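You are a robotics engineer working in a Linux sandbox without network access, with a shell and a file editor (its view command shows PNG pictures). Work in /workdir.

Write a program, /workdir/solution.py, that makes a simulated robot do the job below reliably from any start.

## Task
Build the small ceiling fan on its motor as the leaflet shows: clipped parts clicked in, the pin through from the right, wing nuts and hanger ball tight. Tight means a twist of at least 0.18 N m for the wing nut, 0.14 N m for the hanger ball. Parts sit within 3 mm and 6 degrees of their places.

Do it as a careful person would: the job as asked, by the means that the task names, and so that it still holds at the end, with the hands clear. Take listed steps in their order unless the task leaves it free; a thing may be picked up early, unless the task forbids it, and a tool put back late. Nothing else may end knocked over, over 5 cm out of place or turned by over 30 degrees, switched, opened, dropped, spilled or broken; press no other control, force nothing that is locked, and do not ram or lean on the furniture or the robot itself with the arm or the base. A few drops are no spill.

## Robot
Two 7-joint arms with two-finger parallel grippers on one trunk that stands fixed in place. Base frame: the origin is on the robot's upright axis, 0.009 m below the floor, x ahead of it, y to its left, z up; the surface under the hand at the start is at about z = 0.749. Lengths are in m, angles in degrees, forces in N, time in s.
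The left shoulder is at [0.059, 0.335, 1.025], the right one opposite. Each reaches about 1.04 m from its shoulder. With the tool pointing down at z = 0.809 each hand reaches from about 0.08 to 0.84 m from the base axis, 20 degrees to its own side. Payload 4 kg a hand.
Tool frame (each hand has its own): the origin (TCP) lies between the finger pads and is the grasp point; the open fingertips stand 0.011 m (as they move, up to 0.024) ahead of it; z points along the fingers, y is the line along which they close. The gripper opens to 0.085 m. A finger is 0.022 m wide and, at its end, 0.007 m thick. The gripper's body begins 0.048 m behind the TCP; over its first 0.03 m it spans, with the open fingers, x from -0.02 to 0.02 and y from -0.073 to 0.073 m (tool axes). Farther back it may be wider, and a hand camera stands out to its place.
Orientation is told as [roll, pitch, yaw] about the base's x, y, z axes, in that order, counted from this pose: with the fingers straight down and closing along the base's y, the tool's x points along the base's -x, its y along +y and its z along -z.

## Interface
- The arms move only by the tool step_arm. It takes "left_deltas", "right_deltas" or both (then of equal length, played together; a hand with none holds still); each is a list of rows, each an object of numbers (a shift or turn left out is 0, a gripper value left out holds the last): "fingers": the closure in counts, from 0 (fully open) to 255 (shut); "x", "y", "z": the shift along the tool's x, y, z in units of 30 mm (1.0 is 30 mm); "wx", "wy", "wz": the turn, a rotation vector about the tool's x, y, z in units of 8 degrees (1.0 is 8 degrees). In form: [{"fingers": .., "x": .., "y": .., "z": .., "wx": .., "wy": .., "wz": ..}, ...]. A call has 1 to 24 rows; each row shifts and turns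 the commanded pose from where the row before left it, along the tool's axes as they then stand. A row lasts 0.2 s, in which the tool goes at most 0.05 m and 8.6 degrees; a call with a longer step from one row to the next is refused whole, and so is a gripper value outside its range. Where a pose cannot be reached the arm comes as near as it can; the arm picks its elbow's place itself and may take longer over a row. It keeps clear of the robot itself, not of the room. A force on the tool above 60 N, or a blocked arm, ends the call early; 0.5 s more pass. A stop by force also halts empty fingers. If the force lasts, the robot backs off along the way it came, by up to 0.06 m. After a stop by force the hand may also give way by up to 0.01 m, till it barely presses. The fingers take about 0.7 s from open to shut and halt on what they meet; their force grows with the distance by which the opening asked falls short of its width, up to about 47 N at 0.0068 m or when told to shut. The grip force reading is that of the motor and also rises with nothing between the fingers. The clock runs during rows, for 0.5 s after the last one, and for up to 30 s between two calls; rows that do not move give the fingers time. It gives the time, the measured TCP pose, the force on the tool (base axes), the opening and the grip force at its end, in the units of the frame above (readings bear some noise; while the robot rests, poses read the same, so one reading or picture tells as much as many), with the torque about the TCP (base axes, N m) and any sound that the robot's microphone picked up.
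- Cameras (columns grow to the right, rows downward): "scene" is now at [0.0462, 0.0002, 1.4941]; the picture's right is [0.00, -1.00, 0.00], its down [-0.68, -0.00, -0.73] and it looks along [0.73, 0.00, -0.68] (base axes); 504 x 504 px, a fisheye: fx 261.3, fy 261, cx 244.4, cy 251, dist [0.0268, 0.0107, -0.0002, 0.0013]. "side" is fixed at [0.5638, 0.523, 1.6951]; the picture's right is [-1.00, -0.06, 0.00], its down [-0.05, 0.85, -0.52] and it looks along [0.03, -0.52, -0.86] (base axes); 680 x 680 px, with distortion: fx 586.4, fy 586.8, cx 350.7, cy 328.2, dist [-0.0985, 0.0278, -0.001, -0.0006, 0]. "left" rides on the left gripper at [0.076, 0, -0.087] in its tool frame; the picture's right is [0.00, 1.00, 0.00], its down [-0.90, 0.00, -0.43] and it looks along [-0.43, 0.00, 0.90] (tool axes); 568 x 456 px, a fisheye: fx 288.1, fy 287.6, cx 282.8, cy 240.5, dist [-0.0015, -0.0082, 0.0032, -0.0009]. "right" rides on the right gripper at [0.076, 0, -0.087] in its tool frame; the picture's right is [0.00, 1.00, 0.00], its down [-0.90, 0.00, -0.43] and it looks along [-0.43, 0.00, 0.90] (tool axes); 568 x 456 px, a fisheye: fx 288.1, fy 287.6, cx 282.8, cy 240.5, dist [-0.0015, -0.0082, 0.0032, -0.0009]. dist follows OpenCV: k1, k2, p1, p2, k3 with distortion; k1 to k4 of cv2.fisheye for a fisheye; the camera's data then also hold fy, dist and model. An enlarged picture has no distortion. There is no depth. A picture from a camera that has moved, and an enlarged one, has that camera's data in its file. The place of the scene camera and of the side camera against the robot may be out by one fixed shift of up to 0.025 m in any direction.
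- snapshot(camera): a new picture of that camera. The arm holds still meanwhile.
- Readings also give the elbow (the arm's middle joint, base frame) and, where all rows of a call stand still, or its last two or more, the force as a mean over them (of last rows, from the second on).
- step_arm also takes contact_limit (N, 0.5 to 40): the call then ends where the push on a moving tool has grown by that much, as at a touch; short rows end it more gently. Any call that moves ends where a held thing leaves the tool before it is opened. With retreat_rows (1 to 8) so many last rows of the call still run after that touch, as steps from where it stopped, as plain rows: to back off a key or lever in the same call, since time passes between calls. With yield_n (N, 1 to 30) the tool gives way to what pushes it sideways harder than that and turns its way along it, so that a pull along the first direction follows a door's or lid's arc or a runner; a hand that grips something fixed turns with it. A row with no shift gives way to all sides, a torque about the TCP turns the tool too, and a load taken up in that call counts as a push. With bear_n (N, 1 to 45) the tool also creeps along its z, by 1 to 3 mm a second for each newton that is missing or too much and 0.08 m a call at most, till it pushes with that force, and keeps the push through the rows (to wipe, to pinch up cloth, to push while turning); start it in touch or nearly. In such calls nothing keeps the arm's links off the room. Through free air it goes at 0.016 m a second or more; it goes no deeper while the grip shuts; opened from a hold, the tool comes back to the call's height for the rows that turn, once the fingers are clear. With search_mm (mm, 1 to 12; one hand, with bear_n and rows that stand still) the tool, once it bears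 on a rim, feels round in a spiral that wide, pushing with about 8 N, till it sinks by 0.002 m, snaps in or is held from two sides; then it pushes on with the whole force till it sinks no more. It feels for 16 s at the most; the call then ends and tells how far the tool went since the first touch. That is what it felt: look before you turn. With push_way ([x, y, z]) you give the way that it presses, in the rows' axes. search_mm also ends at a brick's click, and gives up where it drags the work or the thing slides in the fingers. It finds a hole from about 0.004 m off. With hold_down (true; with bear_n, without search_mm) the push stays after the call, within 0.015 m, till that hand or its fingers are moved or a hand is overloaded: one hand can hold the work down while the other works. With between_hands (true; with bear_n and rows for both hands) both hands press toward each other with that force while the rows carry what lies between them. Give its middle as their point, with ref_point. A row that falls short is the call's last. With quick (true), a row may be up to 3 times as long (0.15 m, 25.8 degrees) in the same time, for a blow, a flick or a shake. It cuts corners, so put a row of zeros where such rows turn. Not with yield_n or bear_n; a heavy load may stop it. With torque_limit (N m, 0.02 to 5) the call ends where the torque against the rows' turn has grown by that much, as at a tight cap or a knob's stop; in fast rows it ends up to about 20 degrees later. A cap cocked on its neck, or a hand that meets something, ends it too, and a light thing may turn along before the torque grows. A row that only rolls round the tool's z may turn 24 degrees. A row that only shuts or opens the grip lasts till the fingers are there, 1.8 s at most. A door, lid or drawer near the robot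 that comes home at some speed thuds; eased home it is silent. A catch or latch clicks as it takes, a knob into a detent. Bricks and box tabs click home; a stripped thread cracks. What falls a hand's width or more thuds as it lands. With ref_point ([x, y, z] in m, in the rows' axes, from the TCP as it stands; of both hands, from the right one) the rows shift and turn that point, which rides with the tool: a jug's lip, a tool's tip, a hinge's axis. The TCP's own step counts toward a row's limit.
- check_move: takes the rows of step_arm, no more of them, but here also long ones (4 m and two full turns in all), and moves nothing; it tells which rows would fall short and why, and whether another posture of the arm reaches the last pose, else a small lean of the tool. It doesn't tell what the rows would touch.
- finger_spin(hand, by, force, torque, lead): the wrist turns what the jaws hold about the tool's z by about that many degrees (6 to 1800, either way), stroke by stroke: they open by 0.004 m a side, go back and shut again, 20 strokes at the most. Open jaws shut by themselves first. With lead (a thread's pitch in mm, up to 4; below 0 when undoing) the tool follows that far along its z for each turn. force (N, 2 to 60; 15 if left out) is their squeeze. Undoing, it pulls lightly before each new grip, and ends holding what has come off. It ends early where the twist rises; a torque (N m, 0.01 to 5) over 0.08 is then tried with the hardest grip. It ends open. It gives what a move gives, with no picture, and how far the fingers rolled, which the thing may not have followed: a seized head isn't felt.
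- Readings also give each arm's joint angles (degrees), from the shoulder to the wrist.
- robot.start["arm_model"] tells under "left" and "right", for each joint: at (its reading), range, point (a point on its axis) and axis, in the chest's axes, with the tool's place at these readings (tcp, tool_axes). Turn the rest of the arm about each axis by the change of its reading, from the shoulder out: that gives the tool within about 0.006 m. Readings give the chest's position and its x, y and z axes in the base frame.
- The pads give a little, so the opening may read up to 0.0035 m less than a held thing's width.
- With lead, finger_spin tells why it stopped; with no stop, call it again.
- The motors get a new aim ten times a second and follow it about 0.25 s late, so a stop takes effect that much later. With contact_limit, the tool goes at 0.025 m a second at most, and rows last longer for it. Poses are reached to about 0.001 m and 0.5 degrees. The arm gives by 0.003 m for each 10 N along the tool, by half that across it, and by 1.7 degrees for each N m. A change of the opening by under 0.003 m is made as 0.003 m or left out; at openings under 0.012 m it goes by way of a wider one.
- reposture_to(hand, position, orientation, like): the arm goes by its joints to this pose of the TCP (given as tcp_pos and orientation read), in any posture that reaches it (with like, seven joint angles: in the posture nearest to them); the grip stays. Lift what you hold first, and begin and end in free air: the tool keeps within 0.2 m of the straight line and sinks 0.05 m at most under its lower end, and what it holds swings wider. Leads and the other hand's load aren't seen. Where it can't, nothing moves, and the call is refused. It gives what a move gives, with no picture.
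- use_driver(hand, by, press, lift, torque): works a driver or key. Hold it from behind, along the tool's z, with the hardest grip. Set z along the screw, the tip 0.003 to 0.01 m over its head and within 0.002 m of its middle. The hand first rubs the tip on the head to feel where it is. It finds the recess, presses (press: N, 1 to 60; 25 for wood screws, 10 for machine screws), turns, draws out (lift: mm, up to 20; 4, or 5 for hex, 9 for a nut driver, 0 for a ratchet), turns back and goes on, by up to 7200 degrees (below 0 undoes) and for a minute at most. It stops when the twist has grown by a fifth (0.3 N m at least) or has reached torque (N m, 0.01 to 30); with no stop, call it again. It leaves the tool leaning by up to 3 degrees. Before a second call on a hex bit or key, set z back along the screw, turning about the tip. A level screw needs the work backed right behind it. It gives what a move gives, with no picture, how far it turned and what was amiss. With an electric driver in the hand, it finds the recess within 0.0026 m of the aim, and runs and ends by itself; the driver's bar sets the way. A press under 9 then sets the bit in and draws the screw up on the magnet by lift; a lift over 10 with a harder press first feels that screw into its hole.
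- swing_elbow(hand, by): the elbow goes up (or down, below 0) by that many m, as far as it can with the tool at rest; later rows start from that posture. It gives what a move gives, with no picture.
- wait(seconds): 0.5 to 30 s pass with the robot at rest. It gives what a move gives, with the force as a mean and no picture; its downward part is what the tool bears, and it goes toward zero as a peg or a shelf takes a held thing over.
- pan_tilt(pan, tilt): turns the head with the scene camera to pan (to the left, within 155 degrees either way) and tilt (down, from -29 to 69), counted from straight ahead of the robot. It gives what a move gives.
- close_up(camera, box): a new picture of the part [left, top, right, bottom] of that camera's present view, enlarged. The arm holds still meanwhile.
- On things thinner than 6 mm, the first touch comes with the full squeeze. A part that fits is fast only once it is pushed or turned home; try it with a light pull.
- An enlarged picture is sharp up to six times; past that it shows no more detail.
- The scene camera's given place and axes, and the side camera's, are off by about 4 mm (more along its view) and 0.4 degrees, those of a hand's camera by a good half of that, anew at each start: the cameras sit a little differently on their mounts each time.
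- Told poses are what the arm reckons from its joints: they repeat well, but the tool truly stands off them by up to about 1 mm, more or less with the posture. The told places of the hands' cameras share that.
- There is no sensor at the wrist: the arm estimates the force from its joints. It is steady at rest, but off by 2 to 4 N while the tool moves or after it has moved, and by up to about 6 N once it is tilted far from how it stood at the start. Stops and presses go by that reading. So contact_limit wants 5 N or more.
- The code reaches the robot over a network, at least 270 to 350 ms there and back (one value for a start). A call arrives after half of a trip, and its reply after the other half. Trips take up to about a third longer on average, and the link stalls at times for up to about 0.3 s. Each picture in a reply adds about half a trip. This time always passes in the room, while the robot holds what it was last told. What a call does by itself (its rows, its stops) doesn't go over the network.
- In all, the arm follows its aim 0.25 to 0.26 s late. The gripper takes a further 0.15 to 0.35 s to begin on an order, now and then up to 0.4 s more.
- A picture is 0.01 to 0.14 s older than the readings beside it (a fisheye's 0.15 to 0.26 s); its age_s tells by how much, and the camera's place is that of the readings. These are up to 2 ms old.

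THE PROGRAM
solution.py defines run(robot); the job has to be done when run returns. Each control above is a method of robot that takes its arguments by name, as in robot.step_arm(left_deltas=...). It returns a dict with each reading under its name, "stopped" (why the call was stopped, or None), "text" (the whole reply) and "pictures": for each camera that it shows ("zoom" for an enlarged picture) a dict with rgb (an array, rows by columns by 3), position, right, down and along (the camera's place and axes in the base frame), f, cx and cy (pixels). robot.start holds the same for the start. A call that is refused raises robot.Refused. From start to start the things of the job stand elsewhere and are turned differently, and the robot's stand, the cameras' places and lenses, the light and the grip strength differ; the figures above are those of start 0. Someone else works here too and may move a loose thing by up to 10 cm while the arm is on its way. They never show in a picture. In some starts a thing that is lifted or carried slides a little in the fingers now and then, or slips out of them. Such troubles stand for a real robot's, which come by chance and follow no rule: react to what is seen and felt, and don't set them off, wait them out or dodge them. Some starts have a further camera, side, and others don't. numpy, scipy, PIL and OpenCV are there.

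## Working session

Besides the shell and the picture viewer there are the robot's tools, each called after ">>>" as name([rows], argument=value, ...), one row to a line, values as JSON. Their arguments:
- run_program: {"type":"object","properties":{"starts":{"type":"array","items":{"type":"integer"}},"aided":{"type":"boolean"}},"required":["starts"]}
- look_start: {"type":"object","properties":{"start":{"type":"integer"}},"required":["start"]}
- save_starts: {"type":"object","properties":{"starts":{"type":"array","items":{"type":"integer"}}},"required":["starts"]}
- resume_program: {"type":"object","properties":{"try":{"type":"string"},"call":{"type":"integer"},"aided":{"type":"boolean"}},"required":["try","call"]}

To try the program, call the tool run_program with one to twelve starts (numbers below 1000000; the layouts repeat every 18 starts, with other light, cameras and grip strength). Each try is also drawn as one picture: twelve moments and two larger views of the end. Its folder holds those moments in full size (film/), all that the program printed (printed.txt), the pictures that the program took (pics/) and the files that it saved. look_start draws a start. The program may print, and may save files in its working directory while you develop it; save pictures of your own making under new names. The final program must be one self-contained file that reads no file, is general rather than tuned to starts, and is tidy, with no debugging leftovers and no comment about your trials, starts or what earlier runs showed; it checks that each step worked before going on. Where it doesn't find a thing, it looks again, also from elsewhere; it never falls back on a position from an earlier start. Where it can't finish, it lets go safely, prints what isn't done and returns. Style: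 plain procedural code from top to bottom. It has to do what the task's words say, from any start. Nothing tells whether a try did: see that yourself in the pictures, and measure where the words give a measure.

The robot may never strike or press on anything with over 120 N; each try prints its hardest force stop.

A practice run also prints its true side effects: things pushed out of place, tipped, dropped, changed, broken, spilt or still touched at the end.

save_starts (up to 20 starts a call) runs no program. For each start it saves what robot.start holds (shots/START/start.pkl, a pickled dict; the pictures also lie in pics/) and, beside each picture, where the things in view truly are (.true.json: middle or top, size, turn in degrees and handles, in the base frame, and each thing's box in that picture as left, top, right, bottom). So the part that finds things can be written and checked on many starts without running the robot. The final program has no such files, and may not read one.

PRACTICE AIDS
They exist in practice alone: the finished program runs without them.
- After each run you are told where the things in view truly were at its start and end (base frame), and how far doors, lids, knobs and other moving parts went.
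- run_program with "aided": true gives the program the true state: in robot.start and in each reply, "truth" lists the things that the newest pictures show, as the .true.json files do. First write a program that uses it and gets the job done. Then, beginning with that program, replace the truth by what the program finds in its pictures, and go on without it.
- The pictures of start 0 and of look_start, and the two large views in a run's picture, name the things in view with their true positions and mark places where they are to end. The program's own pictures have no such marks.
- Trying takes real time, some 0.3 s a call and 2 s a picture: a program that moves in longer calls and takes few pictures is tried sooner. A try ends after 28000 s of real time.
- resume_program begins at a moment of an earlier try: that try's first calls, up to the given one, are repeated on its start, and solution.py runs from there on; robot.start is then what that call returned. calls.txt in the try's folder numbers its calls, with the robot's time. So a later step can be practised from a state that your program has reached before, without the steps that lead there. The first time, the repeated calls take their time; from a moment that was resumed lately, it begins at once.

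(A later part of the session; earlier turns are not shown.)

>>> run_program(starts=[756359,780640,404814,358244,80695,302260,888073,773109,302681,503493,598639,271338], aided=false)

```text
start 756359: the program ran to its end; ended at 2730 s after 1518 calls; force stops 0; side effects: none; picture: runs/043_start756359/film.png
truly, at the start (base frame, m): small blade middle [0.577, 0.32, 0.761], turned 84.0 degrees; blade clamp middle [0.784, -0.283, 0.759], turned -9.0 degrees; small blade middle [0.667, 0.309, 0.761], turned 84.0 degrees; blade clamp middle [0.78, -0.337, 0.759], turned -6.0 degrees; small blade middle [0.823, 0.188, 0.757], turned -2.0 degrees; blade clamp middle [0.773, -0.393, 0.759], turned -6.0 degrees; small blade middle [0.934, 0.282, 0.747], turned -8.0 degrees; blade clamp middle [0.767, -0.449, 0.759], turned -6.0 degrees; short downrod middle [0.631, -0.269, 0.811], turned -96.0 degrees; clevis pin middle [0.612, -0.312, 0.755], turned 135.0 degrees; yoke cover middle [0.491, -0.279, 0.77], turned 134.0 degrees; ceiling canopy middle [0.567, -0.556, 0.759], turned 161.0 degrees; wing nut middle [0.725, -0.217, 0.749], turned -174.0 degrees; wing nut middle [0.719, -0.334, 0.749], turned -43.0 degrees; wing nut middle [0.705, -0.284, 0.749], turned -40.0 degrees; wing nut middle [0.649, -0.415, 0.749], turned 50.0 degrees
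truly, at the end (base frame, m): small blade middle [0.571, -0.124, 0.798], turned -143.0 degrees; blade clamp middle [0.747, -0.097, 0.803], turned -53.0 degrees; small blade middle [0.6, 0.094, 0.798], turned 126.0 degrees; blade clamp middle [0.626, -0.082, 0.803], turned 37.0 degrees; small blade middle [0.789, -0.153, 0.798], turned -53.0 degrees; blade clamp middle [0.641, 0.038, 0.803], turned -53.0 degrees; small blade middle [0.817, 0.064, 0.798], turned 36.0 degrees; blade clamp middle [0.762, 0.023, 0.803], turned 37.0 degrees; short downrod middle [0.694, -0.03, 0.858], turned -99.0 degrees; clevis pin middle [0.693, -0.031, 0.814], turned -97.0 degrees; yoke cover middle [0.693, -0.03, 0.823], turned 127.0 degrees; ceiling canopy middle [0.694, -0.029, 0.868], turned 109.0 degrees; wing nut middle [0.747, -0.098, 0.815], turned -119.0 degrees; wing nut middle [0.761, 0.023, 0.815], turned 100.0 degrees; wing nut middle [0.626, -0.083, 0.815], turned 111.0 degrees; wing nut middle [0.641, 0.038, 0.815], turned 73.0 degrees
Setback: the wing nut is not yet tight.
Setback: the wing nut has slipped out.
The fan is built.

start 780640: the program ran to its end; ended at 2866 s after 1571 calls; force stops 0; side effects: none; picture: runs/043_start780640/film.png
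truly, at the start (base frame, m): small blade middle [0.482, 0.211, 0.743], turned 81.0 degrees; blade clamp middle [0.782, -0.343, 0.754], turned 3.0 degrees; small blade middle [0.618, 0.24, 0.756], turned 88.0 degrees; blade clamp middle [0.773, -0.389, 0.754], turned -3.0 degrees; small blade middle [0.708, 0.236, 0.756], turned 88.0 degrees; blade clamp middle [0.774, -0.455, 0.754], turned -4.0 degrees; small blade middle [0.887, 0.24, 0.743], turned -125.0 degrees; blade clamp middle [0.773, -0.509, 0.754], turned -2.0 degrees; short downrod middle [0.625, -0.34, 0.806], turned -92.0 degrees; clevis pin middle [0.617, -0.275, 0.744], turned 75.0 degrees; yoke cover middle [0.495, -0.298, 0.765], turned -101.0 degrees; ceiling canopy middle [0.483, -0.472, 0.754], turned 146.0 degrees; wing nut middle [0.702, -0.322, 0.744], turned 70.0 degrees; wing nut middle [0.67, -0.273, 0.746], turned -8.0 degrees; wing nut middle [0.723, -0.449, 0.744], turned -93.0 degrees; wing nut middle [0.823, -0.557, 0.744], turned 140.0 degrees
truly, at the end (base frame, m): small blade middle [0.773, -0.211, 0.793], turned -48.0 degrees; blade clamp middle [0.728, -0.16, 0.798], turned -48.0 degrees; small blade middle [0.785, 0.007, 0.793], turned 42.0 degrees; blade clamp middle [0.606, -0.154, 0.798], turned 42.0 degrees; small blade middle [0.567, 0.02, 0.793], turned 130.0 degrees; blade clamp middle [0.612, -0.032, 0.798], turned -49.0 degrees; small blade middle [0.554, -0.2, 0.793], turned -138.0 degrees; blade clamp middle [0.733, -0.039, 0.798], turned 42.0 degrees; short downrod middle [0.67, -0.096, 0.853], turned -94.0 degrees; clevis pin middle [0.669, -0.098, 0.809], turned -93.0 degrees; yoke cover middle [0.669, -0.097, 0.818], turned -18.0 degrees; ceiling canopy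 middle [0.67, -0.096, 0.863], turned 82.0 degrees; wing nut middle [0.606, -0.154, 0.81], turned 88.0 degrees; wing nut middle [0.727, -0.16, 0.81], turned 24.0 degrees; wing nut middle [0.612, -0.032, 0.81], turned 19.0 degrees; wing nut middle [0.733, -0.039, 0.81], turned -125.0 degrees
Setback: the blade had to be drawn out first.
Setback: the wing nut has shifted in the fingers.
The fan is built.

start 404814: the program ran to its end; ended at 5647 s after 2829 calls; force stops 0; side effects: none; picture: runs/043_start404814/film.png
truly, at the start (base frame, m): small blade middle [0.498, 0.401, 0.748], turned -92.0 degrees; blade clamp middle [0.766, -0.208, 0.756], turned -10.0 degrees; small blade middle [0.717, 0.412, 0.757], turned -81.0 degrees; blade clamp middle [0.762, -0.27, 0.756], turned -4.0 degrees; small blade middle [0.639, 0.198, 0.745], turned 176.0 degrees; blade clamp middle [0.762, -0.323, 0.756], turned -5.0 degrees; small blade middle [0.856, 0.218, 0.748], turned 73.0 degrees; blade clamp middle [0.754, -0.388, 0.756], turned -6.0 degrees; short downrod middle [0.611, -0.207, 0.807], turned -94.0 degrees; clevis pin middle [0.592, -0.165, 0.745], turned -175.0 degrees; yoke cover middle [0.484, -0.19, 0.767], turned -107.0 degrees; ceiling canopy middle [0.474, -0.308, 0.756], turned -91.0 degrees; wing nut middle [0.683, -0.131, 0.746], turned 57.0 degrees; wing nut middle [0.79, -0.154, 0.746], turned 76.0 degrees; wing nut middle [0.683, -0.343, 0.748], turned -33.0 degrees; wing nut middle [0.688, -0.398, 0.746], turned 29.0 degrees
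truly, at the end (base frame, m): small blade middle [0.663, -0.118, 0.785], turned -92.0 degrees; blade clamp middle [0.586, -0.009, 0.748], turned 152.0 degrees; small blade middle [0.511, 0.038, 0.802], turned 179.0 degrees; blade clamp middle [0.58, 0.036, 0.805], turned -2.0 degrees; small blade middle [0.668, 0.19, 0.798], turned 88.0 degrees; blade clamp middle [0.666, 0.121, 0.803], turned -91.0 degrees; small blade middle [0.82, 0.034, 0.79], turned -1.0 degrees; blade clamp middle [0.752, 0.035, 0.798], turned -1.0 degrees; short downrod middle [0.611, -0.207, 0.807], turned -94.0 degrees; clevis pin middle [0.592, -0.165, 0.745], turned -175.0 degrees; yoke cover middle [0.485, 0.073, 0.767], turned -153.0 degrees; ceiling canopy middle [0.474, -0.308, 0.756], turned -91.0 degrees; wing nut middle [0.58, 0.036, 0.817], turned -101.0 degrees; wing nut middle [0.666, 0.121, 0.815], turned 96.0 degrees; wing nut middle [0.665, -0.051, 0.815], turned 55.0 degrees; wing nut middle [0.752, 0.035, 0.81], turned 27.0 degrees
Setback: the capacitor is not home.
Setback: the capacitor is not home.
Setback: the blade had to be drawn out first.
Setback: the blade had to be drawn out first.
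Setback: the wing nut is not home.
Setback: the wing nut is not home.
Setback: the wing nut is not home.
Setback: the wing nut is not home.
Setback: the wing nut is not home.
Setback: the wing nut is not home.
Setback: the wing nut has shifted in the fingers.
Setback: the wing nut has slipped out.
Setback: the wing nut is not where it was.
Setback: the wing nut is not where it was.
Setback: the wing nut is not where it was.
Setback: the wing nut is not where it was.
Setback: the wing nut has slipped out.
Setback: the wing nut is not where it was.
Setback: the wing nut can be neither taken nor drawn out.
Setback: the wing nut is not where it was.
Setback: the wing nut has slipped out.
Setback: the wing nut is not where it was.
Setback: the wing nut is not where it was.
Not done: wing nut, downrod, pin, yoke cover, canopy, hanger ball.

start 358244: the program ran to its end; ended at 2569 s after 1440 calls; force stops 0; side effects: none; picture: runs/043_start358244/film.png
truly, at the start (base frame, m): small blade middle [0.474, 0.142, 0.762], turned -101.0 degrees; blade clamp middle [0.735, -0.31, 0.765], turned -7.0 degrees; small blade middle [0.666, 0.1, 0.753], turned 0.0 degrees; blade clamp middle [0.728, -0.365, 0.765], turned -7.0 degrees; small blade middle [0.707, 0.271, 0.766], turned 83.0 degrees; blade clamp middle [0.722, -0.421, 0.765], turned -7.0 degrees; small blade middle [0.848, 0.321, 0.754], turned -62.0 degrees; blade clamp middle [0.715, -0.477, 0.765], turned -7.0 degrees; short downrod middle [0.58, -0.297, 0.816], turned -97.0 degrees; clevis pin middle [0.504, -0.23, 0.754], turned -128.0 degrees; yoke cover middle [0.46, -0.346, 0.776], turned 53.0 degrees; ceiling canopy middle [0.447, -0.577, 0.765], turned 93.0 degrees; wing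 nut middle [0.668, -0.187, 0.757], turned -26.0 degrees; wing nut middle [0.637, -0.326, 0.757], turned 1.0 degrees; wing nut middle [0.788, -0.418, 0.755], turned 59.0 degrees; wing nut middle [0.798, -0.484, 0.755], turned 136.0 degrees
truly, at the end (base frame, m): small blade middle [0.55, 0.067, 0.803], turned 126.0 degrees; blade clamp middle [0.696, -0.126, 0.809], turned -53.0 degrees; small blade middle [0.52, -0.151, 0.803], turned -144.0 degrees; blade clamp middle [0.575, -0.11, 0.809], turned 37.0 degrees; small blade middle [0.767, 0.036, 0.803], turned 36.0 degrees; blade clamp middle [0.59, 0.011, 0.809], turned 127.0 degrees; small blade middle [0.738, -0.18, 0.803], turned -52.0 degrees; blade clamp middle [0.711, -0.005, 0.809], turned 37.0 degrees; short downrod middle [0.644, -0.058, 0.863], turned -98.0 degrees; clevis pin middle [0.643, -0.059, 0.82], turned -96.0 degrees; yoke cover middle [0.643, -0.058, 0.829], turned 61.0 degrees; ceiling canopy middle [0.644, -0.057, 0.874], turned 179.0 degrees; wing nut middle [0.696, -0.125, 0.821], turned 163.0 degrees; wing nut middle [0.575, -0.11, 0.821], turned -57.0 degrees; wing nut middle [0.711, -0.005, 0.821], turned 54.0 degrees; wing nut middle [0.591, 0.011, 0.821], turned 110.0 degrees
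The fan is built.

start 80695: the program ran to its end; ended at 3014 s after 1662 calls; force stops 0; side effects: none; picture: runs/043_start80695/film.png
truly, at the start (base frame, m): small blade middle [0.463, 0.28, 0.756], turned -87.0 degrees; blade clamp middle [0.748, -0.272, 0.761], turned -2.0 degrees; small blade middle [0.586, 0.309, 0.763], turned 88.0 degrees; blade clamp middle [0.746, -0.328, 0.761], turned -2.0 degrees; small blade middle [0.676, 0.305, 0.763], turned 88.0 degrees; blade clamp middle [0.743, -0.375, 0.761], turned 3.0 degrees; small blade middle [0.766, 0.301, 0.763], turned 88.0 degrees; blade clamp middle [0.741, -0.44, 0.761], turned -2.0 degrees; short downrod middle [0.593, -0.271, 0.813], turned -92.0 degrees; clevis pin middle [0.631, -0.428, 0.75], turned 165.0 degrees; yoke cover middle [0.436, -0.046, 0.772], turned 134.0 degrees; ceiling canopy middle [0.513, -0.508, 0.761], turned 47.0 degrees; wing nut middle [0.606, -0.153, 0.751], turned -172.0 degrees; wing nut middle [0.661, -0.219, 0.751], turned 136.0 degrees; wing nut middle [0.802, -0.397, 0.751], turned -84.0 degrees; wing nut middle [0.86, -0.39, 0.751], turned -163.0 degrees
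truly, at the end (base frame, m): small blade middle [0.535, 0.089, 0.8], turned 130.0 degrees; blade clamp middle [0.696, -0.092, 0.805], turned -48.0 degrees; small blade middle [0.522, -0.132, 0.8], turned -138.0 degrees; blade clamp middle [0.574, -0.085, 0.805], turned 42.0 degrees; small blade middle [0.754, 0.074, 0.8], turned 40.0 degrees; blade clamp middle [0.58, 0.036, 0.805], turned 131.0 degrees; small blade middle [0.741, -0.143, 0.8], turned -48.0 degrees; blade clamp middle [0.701, 0.03, 0.805], turned 41.0 degrees; short downrod middle [0.637, -0.028, 0.86], turned 86.0 degrees; clevis pin middle [0.637, -0.029, 0.816], turned -93.0 degrees; yoke cover middle [0.637, -0.028, 0.825], turned 159.0 degrees; ceiling canopy middle [0.638, -0.028, 0.87], turned 139.0 degrees; wing nut middle [0.574, -0.085, 0.817], turned 93.0 degrees; wing nut middle [0.695, -0.092, 0.817], turned -23.0 degrees; wing nut middle [0.58, 0.036, 0.817], turned 141.0 degrees; wing nut middle [0.701, 0.03, 0.817], turned 16.0 degrees
Setback: the fingers did not get hold of the wing nut.
Setback: the hanger ball has slipped out.
Setback: the hanger ball is not where it was.
The fan is built.

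start 302260: the program ran to its end; ended at 3202 s after 1649 calls; force stops 0; side effects: none; picture: runs/043_start302260/film.png
truly, at the start (base frame, m): small blade middle [0.437, 0.331, 0.745], turned -88.0 degrees; blade clamp middle [0.764, -0.227, 0.753], turned -8.0 degrees; small blade middle [0.569, 0.347, 0.754], turned 91.0 degrees; blade clamp middle [0.769, -0.275, 0.753], turned 5.0 degrees; small blade middle [0.715, 0.191, 0.743], turned 7.0 degrees; blade clamp middle [0.77, -0.342, 0.753], turned -3.0 degrees; small blade middle [0.661, 0.398, 0.754], turned -94.0 degrees; blade clamp middle [0.768, -0.388, 0.753], turned -4.0 degrees; short downrod middle [0.61, -0.231, 0.804], turned -89.0 degrees; clevis pin middle [0.623, -0.28, 0.748], turned 103.0 degrees; yoke cover middle [0.494, -0.22, 0.764], turned 175.0 degrees; ceiling canopy middle [0.493, -0.383, 0.753], turned -52.0 degrees; wing nut middle [0.644, -0.179, 0.745], turned 17.0 degrees; wing nut middle [0.693, -0.239, 0.745], turned 37.0 degrees; wing nut middle [0.705, -0.367, 0.742], turned 138.0 degrees; wing nut middle [0.749, -0.445, 0.742], turned -52.0 degrees
truly, at the end (base frame, m): small blade middle [0.531, -0.095, 0.791], turned -135.0 degrees; blade clamp middle [0.702, -0.047, 0.797], turned -44.0 degrees; small blade middle [0.531, 0.124, 0.791], turned 134.0 degrees; blade clamp middle [0.58, -0.047, 0.797], turned 45.0 degrees; small blade middle [0.75, 0.123, 0.791], turned 44.0 degrees; blade clamp middle [0.579, 0.075, 0.797], turned 134.0 degrees; small blade middle [0.751, -0.094, 0.791], turned -44.0 degrees; blade clamp middle [0.701, 0.075, 0.797], turned 44.0 degrees; short downrod middle [0.64, 0.014, 0.851], turned -91.0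 degrees; clevis pin middle [0.64, 0.012, 0.807], turned -88.0 degrees; yoke cover middle [0.641, 0.014, 0.817], turned 87.0 degrees; ceiling canopy middle [0.64, 0.014, 0.862], turned 155.0 degrees; wing nut middle [0.702, -0.046, 0.809], turned 36.0 degrees; wing nut middle [0.58, -0.047, 0.809], turned -95.0 degrees; wing nut middle [0.579, 0.074, 0.809], turned -102.0 degrees; wing nut middle [0.701, 0.075, 0.809], turned 127.0 degrees
Setback: the terminal block has slipped out.
Setback: the capacitor has moved.
Setback: the capacitor is not where it was.
The fan is built.

start 888073: the program ran to its end; ended at 2861 s after 1501 calls; force stops 0; side effects: none; picture: runs/043_start888073/film.png
truly, at the start (base frame, m): small blade middle [0.526, 0.257, 0.768], turned 88.0 degrees; blade clamp middle [0.777, -0.328, 0.766], turned -2.0 degrees; small blade middle [0.678, 0.093, 0.754], turned -3.0 degrees; blade clamp middle [0.775, -0.384, 0.766], turned -2.0 degrees; small blade middle [0.706, 0.25, 0.768], turned 88.0 degrees; blade clamp middle [0.769, -0.443, 0.766], turned -1.0 degrees; small blade middle [0.884, 0.221, 0.754], turned 157.0 degrees; blade clamp middle [0.77, -0.496, 0.766], turned -2.0 degrees; short downrod middle [0.622, -0.326, 0.818], turned -92.0 degrees; clevis pin middle [0.65, -0.464, 0.756], turned 86.0 degrees; yoke cover middle [0.501, -0.308, 0.777], turned 11.0 degrees; ceiling canopy middle [0.547, -0.6, 0.766], turned -153.0 degrees; wing nut middle [0.731, -0.274, 0.756], turned 100.0 degrees; wing nut middle [0.665, -0.299, 0.756], turned -133.0 degrees; wing nut middle [0.688, -0.402, 0.758], turned -12.0 degrees; wing nut middle [0.559, -0.493, 0.756], turned 25.0 degrees
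truly, at the end (base frame, m): small blade middle [0.783, 0.019, 0.805], turned 40.0 degrees; blade clamp middle [0.603, -0.14, 0.81], turned 42.0 degrees; small blade middle [0.565, 0.033, 0.805], turned 130.0 degrees; blade clamp middle [0.725, -0.147, 0.81], turned -48.0 degrees; small blade middle [0.769, -0.199, 0.805], turned -49.0 degrees; blade clamp middle [0.609, -0.02, 0.81], turned -48.0 degrees; small blade middle [0.552, -0.187, 0.805], turned -138.0 degrees; blade clamp middle [0.731, -0.025, 0.81], turned 41.0 degrees; short downrod middle [0.666, -0.083, 0.865], turned -95.0 degrees; clevis pin middle [0.667, -0.084, 0.821], turned -93.0 degrees; yoke cover middle [0.666, -0.083, 0.83], turned 137.0 degrees; ceiling canopy middle [0.666, -0.083, 0.875], turned -37.0 degrees; wing nut middle [0.603, -0.141, 0.822], turned 102.0 degrees; wing nut middle [0.724, -0.147, 0.822], turned -7.0 degrees; wing nut middle [0.609, -0.019, 0.822], turned -150.0 degrees; wing nut middle [0.731, -0.025, 0.822], turned 1.0 degrees
Setback: the fingers did not get hold of the wing nut.
The fan is built.

start 773109: the program ran to its end; ended at 2832 s after 1513 calls; force stops 0; side effects: none; picture: runs/043_start773109/film.png
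truly, at the start (base frame, m): small blade middle [0.545, 0.268, 0.763], turned 87.0 degrees; blade clamp middle [0.79, -0.31, 0.761], turned -5.0 degrees; small blade middle [0.635, 0.263, 0.763], turned 87.0 degrees; blade clamp middle [0.785, -0.378, 0.761], turned -4.0 degrees; small blade middle [0.725, 0.258, 0.763], turned 87.0 degrees; blade clamp middle [0.779, -0.429, 0.761], turned 5.0 degrees; small blade middle [0.84, -0.067, 0.749], turned -93.0 degrees; blade clamp middle [0.776, -0.487, 0.761], turned -2.0 degrees; short downrod middle [0.632, -0.317, 0.813], turned -93.0 degrees; clevis pin middle [0.709, -0.328, 0.751], turned 150.0 degrees; yoke cover middle [0.626, -0.23, 0.772], turned -170.0 degrees; ceiling canopy middle [0.576, -0.581, 0.761], turned 118.0 degrees; wing nut middle [0.768, -0.24, 0.751], turned -17.0 degrees; wing nut middle [0.71, -0.37, 0.753], turned -3.0 degrees; wing nut middle [0.702, -0.443, 0.753], turned -7.0 degrees; wing nut middle [0.598, -0.462, 0.753], turned -20.0 degrees
truly, at the end (base frame, m): small blade middle [0.564, -0.176, 0.8], turned -139.0 degrees; blade clamp middle [0.738, -0.139, 0.805], turned -48.0 degrees; small blade middle [0.799, 0.026, 0.8], turned 40.0 degrees; blade clamp middle [0.616, -0.13, 0.805], turned 41.0 degrees; small blade middle [0.58, 0.044, 0.8], turned 129.0 degrees; blade clamp middle [0.624, -0.009, 0.805], turned 130.0 degrees; small blade middle [0.783, -0.19, 0.8], turned -49.0 degrees; blade clamp middle [0.746, -0.017, 0.805], turned 41.0 degrees; short downrod middle [0.681, -0.074, 0.86], turned 85.0 degrees; clevis pin middle [0.681, -0.076, 0.816], turned -93.0 degrees; yoke cover middle [0.681, -0.074, 0.825], turned 147.0 degrees; ceiling canopy middle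 [0.681, -0.073, 0.87], turned 94.0 degrees; wing nut middle [0.616, -0.131, 0.817], turned -123.0 degrees; wing nut middle [0.737, -0.139, 0.817], turned 40.0 degrees; wing nut middle [0.624, -0.009, 0.817], turned 47.0 degrees; wing nut middle [0.746, -0.017, 0.817], turned -171.0 degrees
Setback: the blade had to be drawn out first.
Setback: the blade had to be drawn out first.
Setback: the blade had to be drawn out first.
Setback: the wing nut is not yet tight.
The fan is built.

start 302681: the program ran to its end; ended at 2988 s after 1590 calls; force stops 0; side effects: none; picture: runs/043_start302681/film.png
truly, at the start (base frame, m): small blade middle [0.533, 0.272, 0.763], turned 88.0 degrees; blade clamp middle [0.79, -0.313, 0.762], turned 2.0 degrees; small blade middle [0.556, 0.125, 0.75], turned -1.0 degrees; blade clamp middle [0.782, -0.37, 0.762], turned -4.0 degrees; small blade middle [0.713, 0.265, 0.763], turned 88.0 degrees; blade clamp middle [0.785, -0.436, 0.762], turned -2.0 degrees; small blade middle [0.849, 0.182, 0.751], turned 73.0 degrees; blade clamp middle [0.782, -0.48, 0.762], turned -2.0 degrees; short downrod middle [0.632, -0.311, 0.813], turned -92.0 degrees; clevis pin middle [0.609, -0.378, 0.757], turned -77.0 degrees; yoke cover middle [0.538, -0.278, 0.773], turned 169.0 degrees; ceiling canopy middle [0.883, -0.5, 0.762], turned -11.0 degrees; wing nut middle [0.766, -0.235, 0.752], turned -163.0 degrees; wing nut middle [0.698, -0.325, 0.752], turned 127.0 degrees; wing nut middle [0.722, -0.443, 0.752], turned 127.0 degrees; wing nut middle [0.662, -0.491, 0.752], turned 172.0 degrees
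truly, at the end (base frame, m): small blade middle [0.792, 0.035, 0.8], turned 40.0 degrees; blade clamp middle [0.613, -0.126, 0.806], turned 42.0 degrees; small blade middle [0.573, 0.048, 0.8], turned 130.0 degrees; blade clamp middle [0.618, -0.004, 0.806], turned -49.0 degrees; small blade middle [0.56, -0.171, 0.8], turned -139.0 degrees; blade clamp middle [0.735, -0.132, 0.806], turned -47.0 degrees; small blade middle [0.78, -0.183, 0.8], turned -48.0 degrees; blade clamp middle [0.74, -0.009, 0.806], turned 41.0 degrees; short downrod middle [0.676, -0.068, 0.86], turned -94.0 degrees; clevis pin middle [0.676, -0.069, 0.817], turned -93.0 degrees; yoke cover middle [0.676, -0.068, 0.826], turned -104.0 degrees; ceiling canopy middle [0.676, -0.068, 0.871], turned 60.0 degrees; wing nut middle [0.734, -0.131, 0.818], turned 1.0 degrees; wing nut middle [0.613, -0.126, 0.818], turned -120.0 degrees; wing nut middle [0.74, -0.01, 0.818], turned 107.0 degrees; wing nut middle [0.618, -0.004, 0.818], turned 67.0 degrees
Setback: the terminal block has moved.
Setback: the terminal block is not where it was.
Setback: the blade had to be drawn out first.
The fan is built.

start 503493: the program ran to its end; ended at 3114 s after 1575 calls; force stops 0; side effects: none; picture: runs/043_start503493/film.png
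truly, at the start (base frame, m): small blade middle [0.528, 0.217, 0.767], turned 87.0 degrees; blade clamp middle [0.769, -0.372, 0.765], turned -3.0 degrees; small blade middle [0.618, 0.212, 0.767], turned 87.0 degrees; blade clamp middle [0.768, -0.428, 0.765], turned 1.0 degrees; small blade middle [0.726, 0.129, 0.765], turned 85.0 degrees; blade clamp middle [0.764, -0.475, 0.765], turned 4.0 degrees; small blade middle [0.881, 0.192, 0.753], turned -104.0 degrees; blade clamp middle [0.76, -0.54, 0.765], turned -3.0 degrees; short downrod middle [0.614, -0.368, 0.817], turned -93.0 degrees; clevis pin middle [0.594, -0.53, 0.755], turned 171.0 degrees; yoke cover middle [0.465, -0.374, 0.776], turned 158.0 degrees; ceiling canopy middle [0.484, -0.573, 0.765], turned 72.0 degrees; wing nut middle [0.692, -0.315, 0.755], turned -80.0 degrees; wing nut middle [0.698, -0.378, 0.755], turned -71.0 degrees; wing nut middle [0.686, -0.491, 0.755], turned -13.0 degrees; wing nut middle [0.753, -0.595, 0.755], turned -144.0 degrees
truly, at the end (base frame, m): small blade middle [0.764, -0.243, 0.804], turned -50.0 degrees; blade clamp middle [0.72, -0.191, 0.809], turned -50.0 degrees; small blade middle [0.781, -0.024, 0.804], turned 40.0 degrees; blade clamp middle [0.599, -0.181, 0.809], turned 42.0 degrees; small blade middle [0.563, -0.007, 0.804], turned 129.0 degrees; blade clamp middle [0.728, -0.068, 0.809], turned 40.0 degrees; small blade middle [0.546, -0.227, 0.804], turned -139.0 degrees; blade clamp middle [0.606, -0.06, 0.809], turned 130.0 degrees; short downrod middle [0.663, -0.125, 0.864], turned 84.0 degrees; clevis pin middle [0.663, -0.127, 0.82], turned -94.0 degrees; yoke cover middle [0.663, -0.125, 0.829], turned 177.0 degrees; ceiling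 canopy middle [0.663, -0.126, 0.874], turned 49.0 degrees; wing nut middle [0.72, -0.19, 0.821], turned -8.0 degrees; wing nut middle [0.598, -0.182, 0.821], turned 89.0 degrees; wing nut middle [0.728, -0.069, 0.821], turned 100.0 degrees; wing nut middle [0.607, -0.061, 0.821], turned 138.0 degrees
Setback: the blade had to be drawn out first.
Setback: the blade had to be drawn out first.
Setback: the blade had to be drawn out first.
Setback: the blade had to be drawn out first.
The fan is built.

start 598639: the program ran to its end; ended at 2955 s after 1610 calls; force stops 0; side effects: none; picture: runs/043_start598639/film.png
truly, at the start (base frame, m): small blade middle [0.533, 0.382, 0.768], turned 84.0 degrees; blade clamp middle [0.751, -0.21, 0.766], turned -10.0 degrees; small blade middle [0.622, 0.373, 0.768], turned 84.0 degrees; blade clamp middle [0.744, -0.273, 0.766], turned -6.0 degrees; small blade middle [0.712, 0.364, 0.768], turned 84.0 degrees; blade clamp middle [0.738, -0.335, 0.766], turned 2.0 degrees; small blade middle [0.859, 0.429, 0.754], turned 120.0 degrees; blade clamp middle [0.733, -0.384, 0.766], turned -6.0 degrees; short downrod middle [0.595, -0.206, 0.818], turned -96.0 degrees; clevis pin middle [0.623, -0.329, 0.756], turned -148.0 degrees; yoke cover middle [0.46, -0.167, 0.777], turned 149.0 degrees; ceiling canopy middle [0.461, -0.315, 0.766], turned 84.0 degrees; wing nut middle [0.75, -0.152, 0.758], turned -40.0 degrees; wing nut middle [0.666, -0.22, 0.756], turned -69.0 degrees; wing nut middle [0.658, -0.277, 0.758], turned -9.0 degrees; wing nut middle [0.642, -0.352, 0.756], turned 62.0 degrees
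truly, at the end (base frame, m): small blade middle [0.776, 0.129, 0.805], turned 37.0 degrees; blade clamp middle [0.587, -0.02, 0.81], turned -143.0 degrees; small blade middle [0.533, -0.062, 0.805], turned -142.0 degrees; blade clamp middle [0.708, -0.033, 0.81], turned -51.0 degrees; small blade middle [0.559, 0.156, 0.805], turned 127.0 degrees; blade clamp middle [0.6, 0.101, 0.81], turned -52.0 degrees; small blade middle [0.751, -0.087, 0.805], turned -51.0 degrees; blade clamp middle [0.721, 0.088, 0.81], turned 37.0 degrees; short downrod middle [0.654, 0.034, 0.865], turned -98.0 degrees; clevis pin middle [0.654, 0.033, 0.821], turned -96.0 degrees; yoke cover middle [0.654, 0.034, 0.83], turned -3.0 degrees; ceiling canopy middle [0.653, 0.034, 0.875], turned -153.0 degrees; wing nut middle [0.708, -0.033, 0.822], turned -136.0 degrees; wing nut middle [0.587, -0.02, 0.822], turned 158.0 degrees; wing nut middle [0.6, 0.101, 0.822], turned -89.0 degrees; wing nut middle [0.721, 0.088, 0.822], turned 46.0 degrees
Setback: the blade had to be drawn out first.
The fan is built.

start 271338: the program ran to its end; ended at 3004 s after 1680 calls; force stops 0; side effects: none; picture: runs/043_start271338/film.png
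truly, at the start (base frame, m): small blade middle [0.508, 0.302, 0.751], turned -73.0 degrees; blade clamp middle [0.774, -0.216, 0.755], turned -4.0 degrees; small blade middle [0.634, 0.371, 0.756], turned 86.0 degrees; blade clamp middle [0.774, -0.29, 0.755], turned -3.0 degrees; small blade middle [0.724, 0.364, 0.756], turned 86.0 degrees; blade clamp middle [0.766, -0.329, 0.755], turned -8.0 degrees; small blade middle [0.909, 0.396, 0.743], turned 145.0 degrees; blade clamp middle [0.761, -0.384, 0.755], turned -4.0 degrees; short downrod middle [0.619, -0.209, 0.806], turned -94.0 degrees; clevis pin middle [0.709, -0.153, 0.744], turned -109.0 degrees; yoke cover middle [0.487, -0.178, 0.766], turned 105.0 degrees; ceiling canopy middle [0.501, -0.322, 0.755], turned 94.0 degrees; wing nut middle [0.87, -0.209, 0.744], turned -171.0 degrees; wing nut middle [0.816, -0.168, 0.747], turned -6.0 degrees; wing nut middle [0.68, -0.353, 0.744], turned -5.0 degrees; wing nut middle [0.804, -0.443, 0.744], turned -97.0 degrees
truly, at the end (base frame, m): small blade middle [0.791, 0.132, 0.793], turned 40.0 degrees; blade clamp middle [0.607, -0.023, 0.799], turned 39.0 degrees; small blade middle [0.553, -0.066, 0.793], turned -142.0 degrees; blade clamp middle [0.728, -0.034, 0.799], turned -50.0 degrees; small blade middle [0.575, 0.153, 0.793], turned 128.0 degrees; blade clamp middle [0.618, 0.098, 0.799], turned -51.0 degrees; small blade middle [0.773, -0.086, 0.793], turned -50.0 degrees; blade clamp middle [0.739, 0.088, 0.799], turned 40.0 degrees; short downrod middle [0.673, 0.033, 0.853], turned -97.0 degrees; clevis pin middle [0.673, 0.031, 0.81], turned -95.0 degrees; yoke cover middle [0.673, 0.033, 0.819], turned 140.0 degrees; ceiling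 canopy middle [0.673, 0.032, 0.864], turned -107.0 degrees; wing nut middle [0.607, -0.023, 0.811], turned 165.0 degrees; wing nut middle [0.728, -0.033, 0.811], turned 46.0 degrees; wing nut middle [0.739, 0.088, 0.811], turned 118.0 degrees; wing nut middle [0.618, 0.098, 0.811], turned 82.0 degrees
Setback: the terminal block has moved.
Setback: the terminal block is not where it was.
Setback: the pin has slipped out.
The fan is built.
```

View /workdir/runs/043_start404814/film.png

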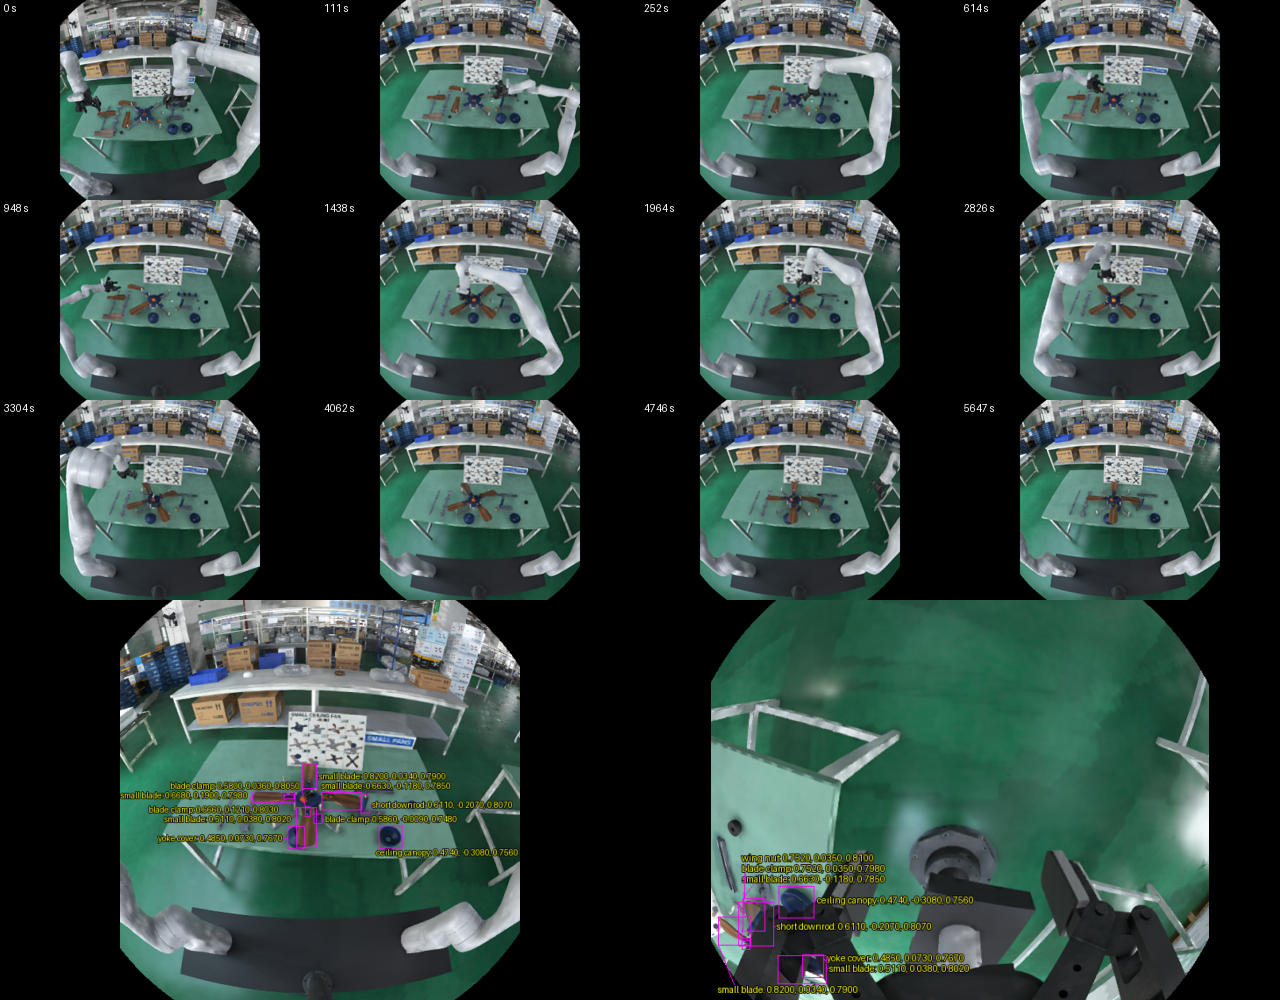

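```bash
cd /workdir && ls runs/043_start404814 && ls runs/043_start404814/pics | wc -l && head -c 1500 runs/043_start404814/calls.txt
```

```text
calls.txt
film
film.png
pics
printed.txt
solution.py
1044
1 5.5 s step_arm
2 9.7 s step_arm
3 10.9 s step_arm
4 16.6 s step_arm
5 20.8 s step_arm
6 24.8 s step_arm
7 32.0 s reposture_to
8 36.7 s step_arm
9 38.6 s step_arm
10 40.0 s pan_tilt
11 40.3 s close_up
12 46.4 s step_arm
13 48.1 s step_arm
14 50.0 s step_arm
15 51.4 s wait
16 51.7 s close_up
17 56.3 s step_arm
18 57.5 s step_arm
19 58.8 s wait
20 59.1 s close_up
21 63.7 s step_arm
22 65.0 s step_arm
23 66.2 s wait
24 66.6 s close_up
25 71.8 s step_arm
26 73.0 s step_arm
27 74.3 s wait
28 74.6 s close_up
29 81.6 s step_arm
30 83.2 s step_arm
31 84.4 s step_arm
32 90.1 s step_arm
33 91.5 s step_arm
34 92.8 s step_arm
35 94.1 s wait
36 94.4 s close_up
37 97.8 s step_arm
38 99.0 s step_arm
39 100.3 s wait
40 100.6 s close_up
41 104.1 s step_arm
42 106.1 s step_arm
43 107.5 s wait
44 107.8 s close_up
45 111.2 s step_arm
46 112.4 s step_arm
47 113.7 s wait
48 114.0 s close_up
49 122.1 s step_arm
50 123.3 s step_arm
51 125.3 s step_arm
52 128.7 s step_arm
53 129.9 s step_arm
54 131.2 s wait
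55 131.5 s close_up
56 134.3 s step_arm
57 136.2 s step_arm
58 137.5 s wait
59 137.9 s close_up
60 139.6 s step_arm
61 140.8 s step_arm
62 142.2 s wait
63 142.4 s close_up
64 144.7 s step_arm
65 145.9 s step_arm
66 147.2 s wait
67 147.4 s close_up
68 149.9 s step_arm
69 151.9 s step_arm
70 153.2 s wait
71 153.5 s close_up
72 155.4 s step_arm
73 156.7 s step_arm
74 158.0 s wait
75 158.3 s close_up
76 161.2 s step_arm
77 163.2 s step_arm
78 164.5 s wait
79 164.8 s close_up
80 166.9 s step_arm
81 16# NOTES (keep up to date)
```

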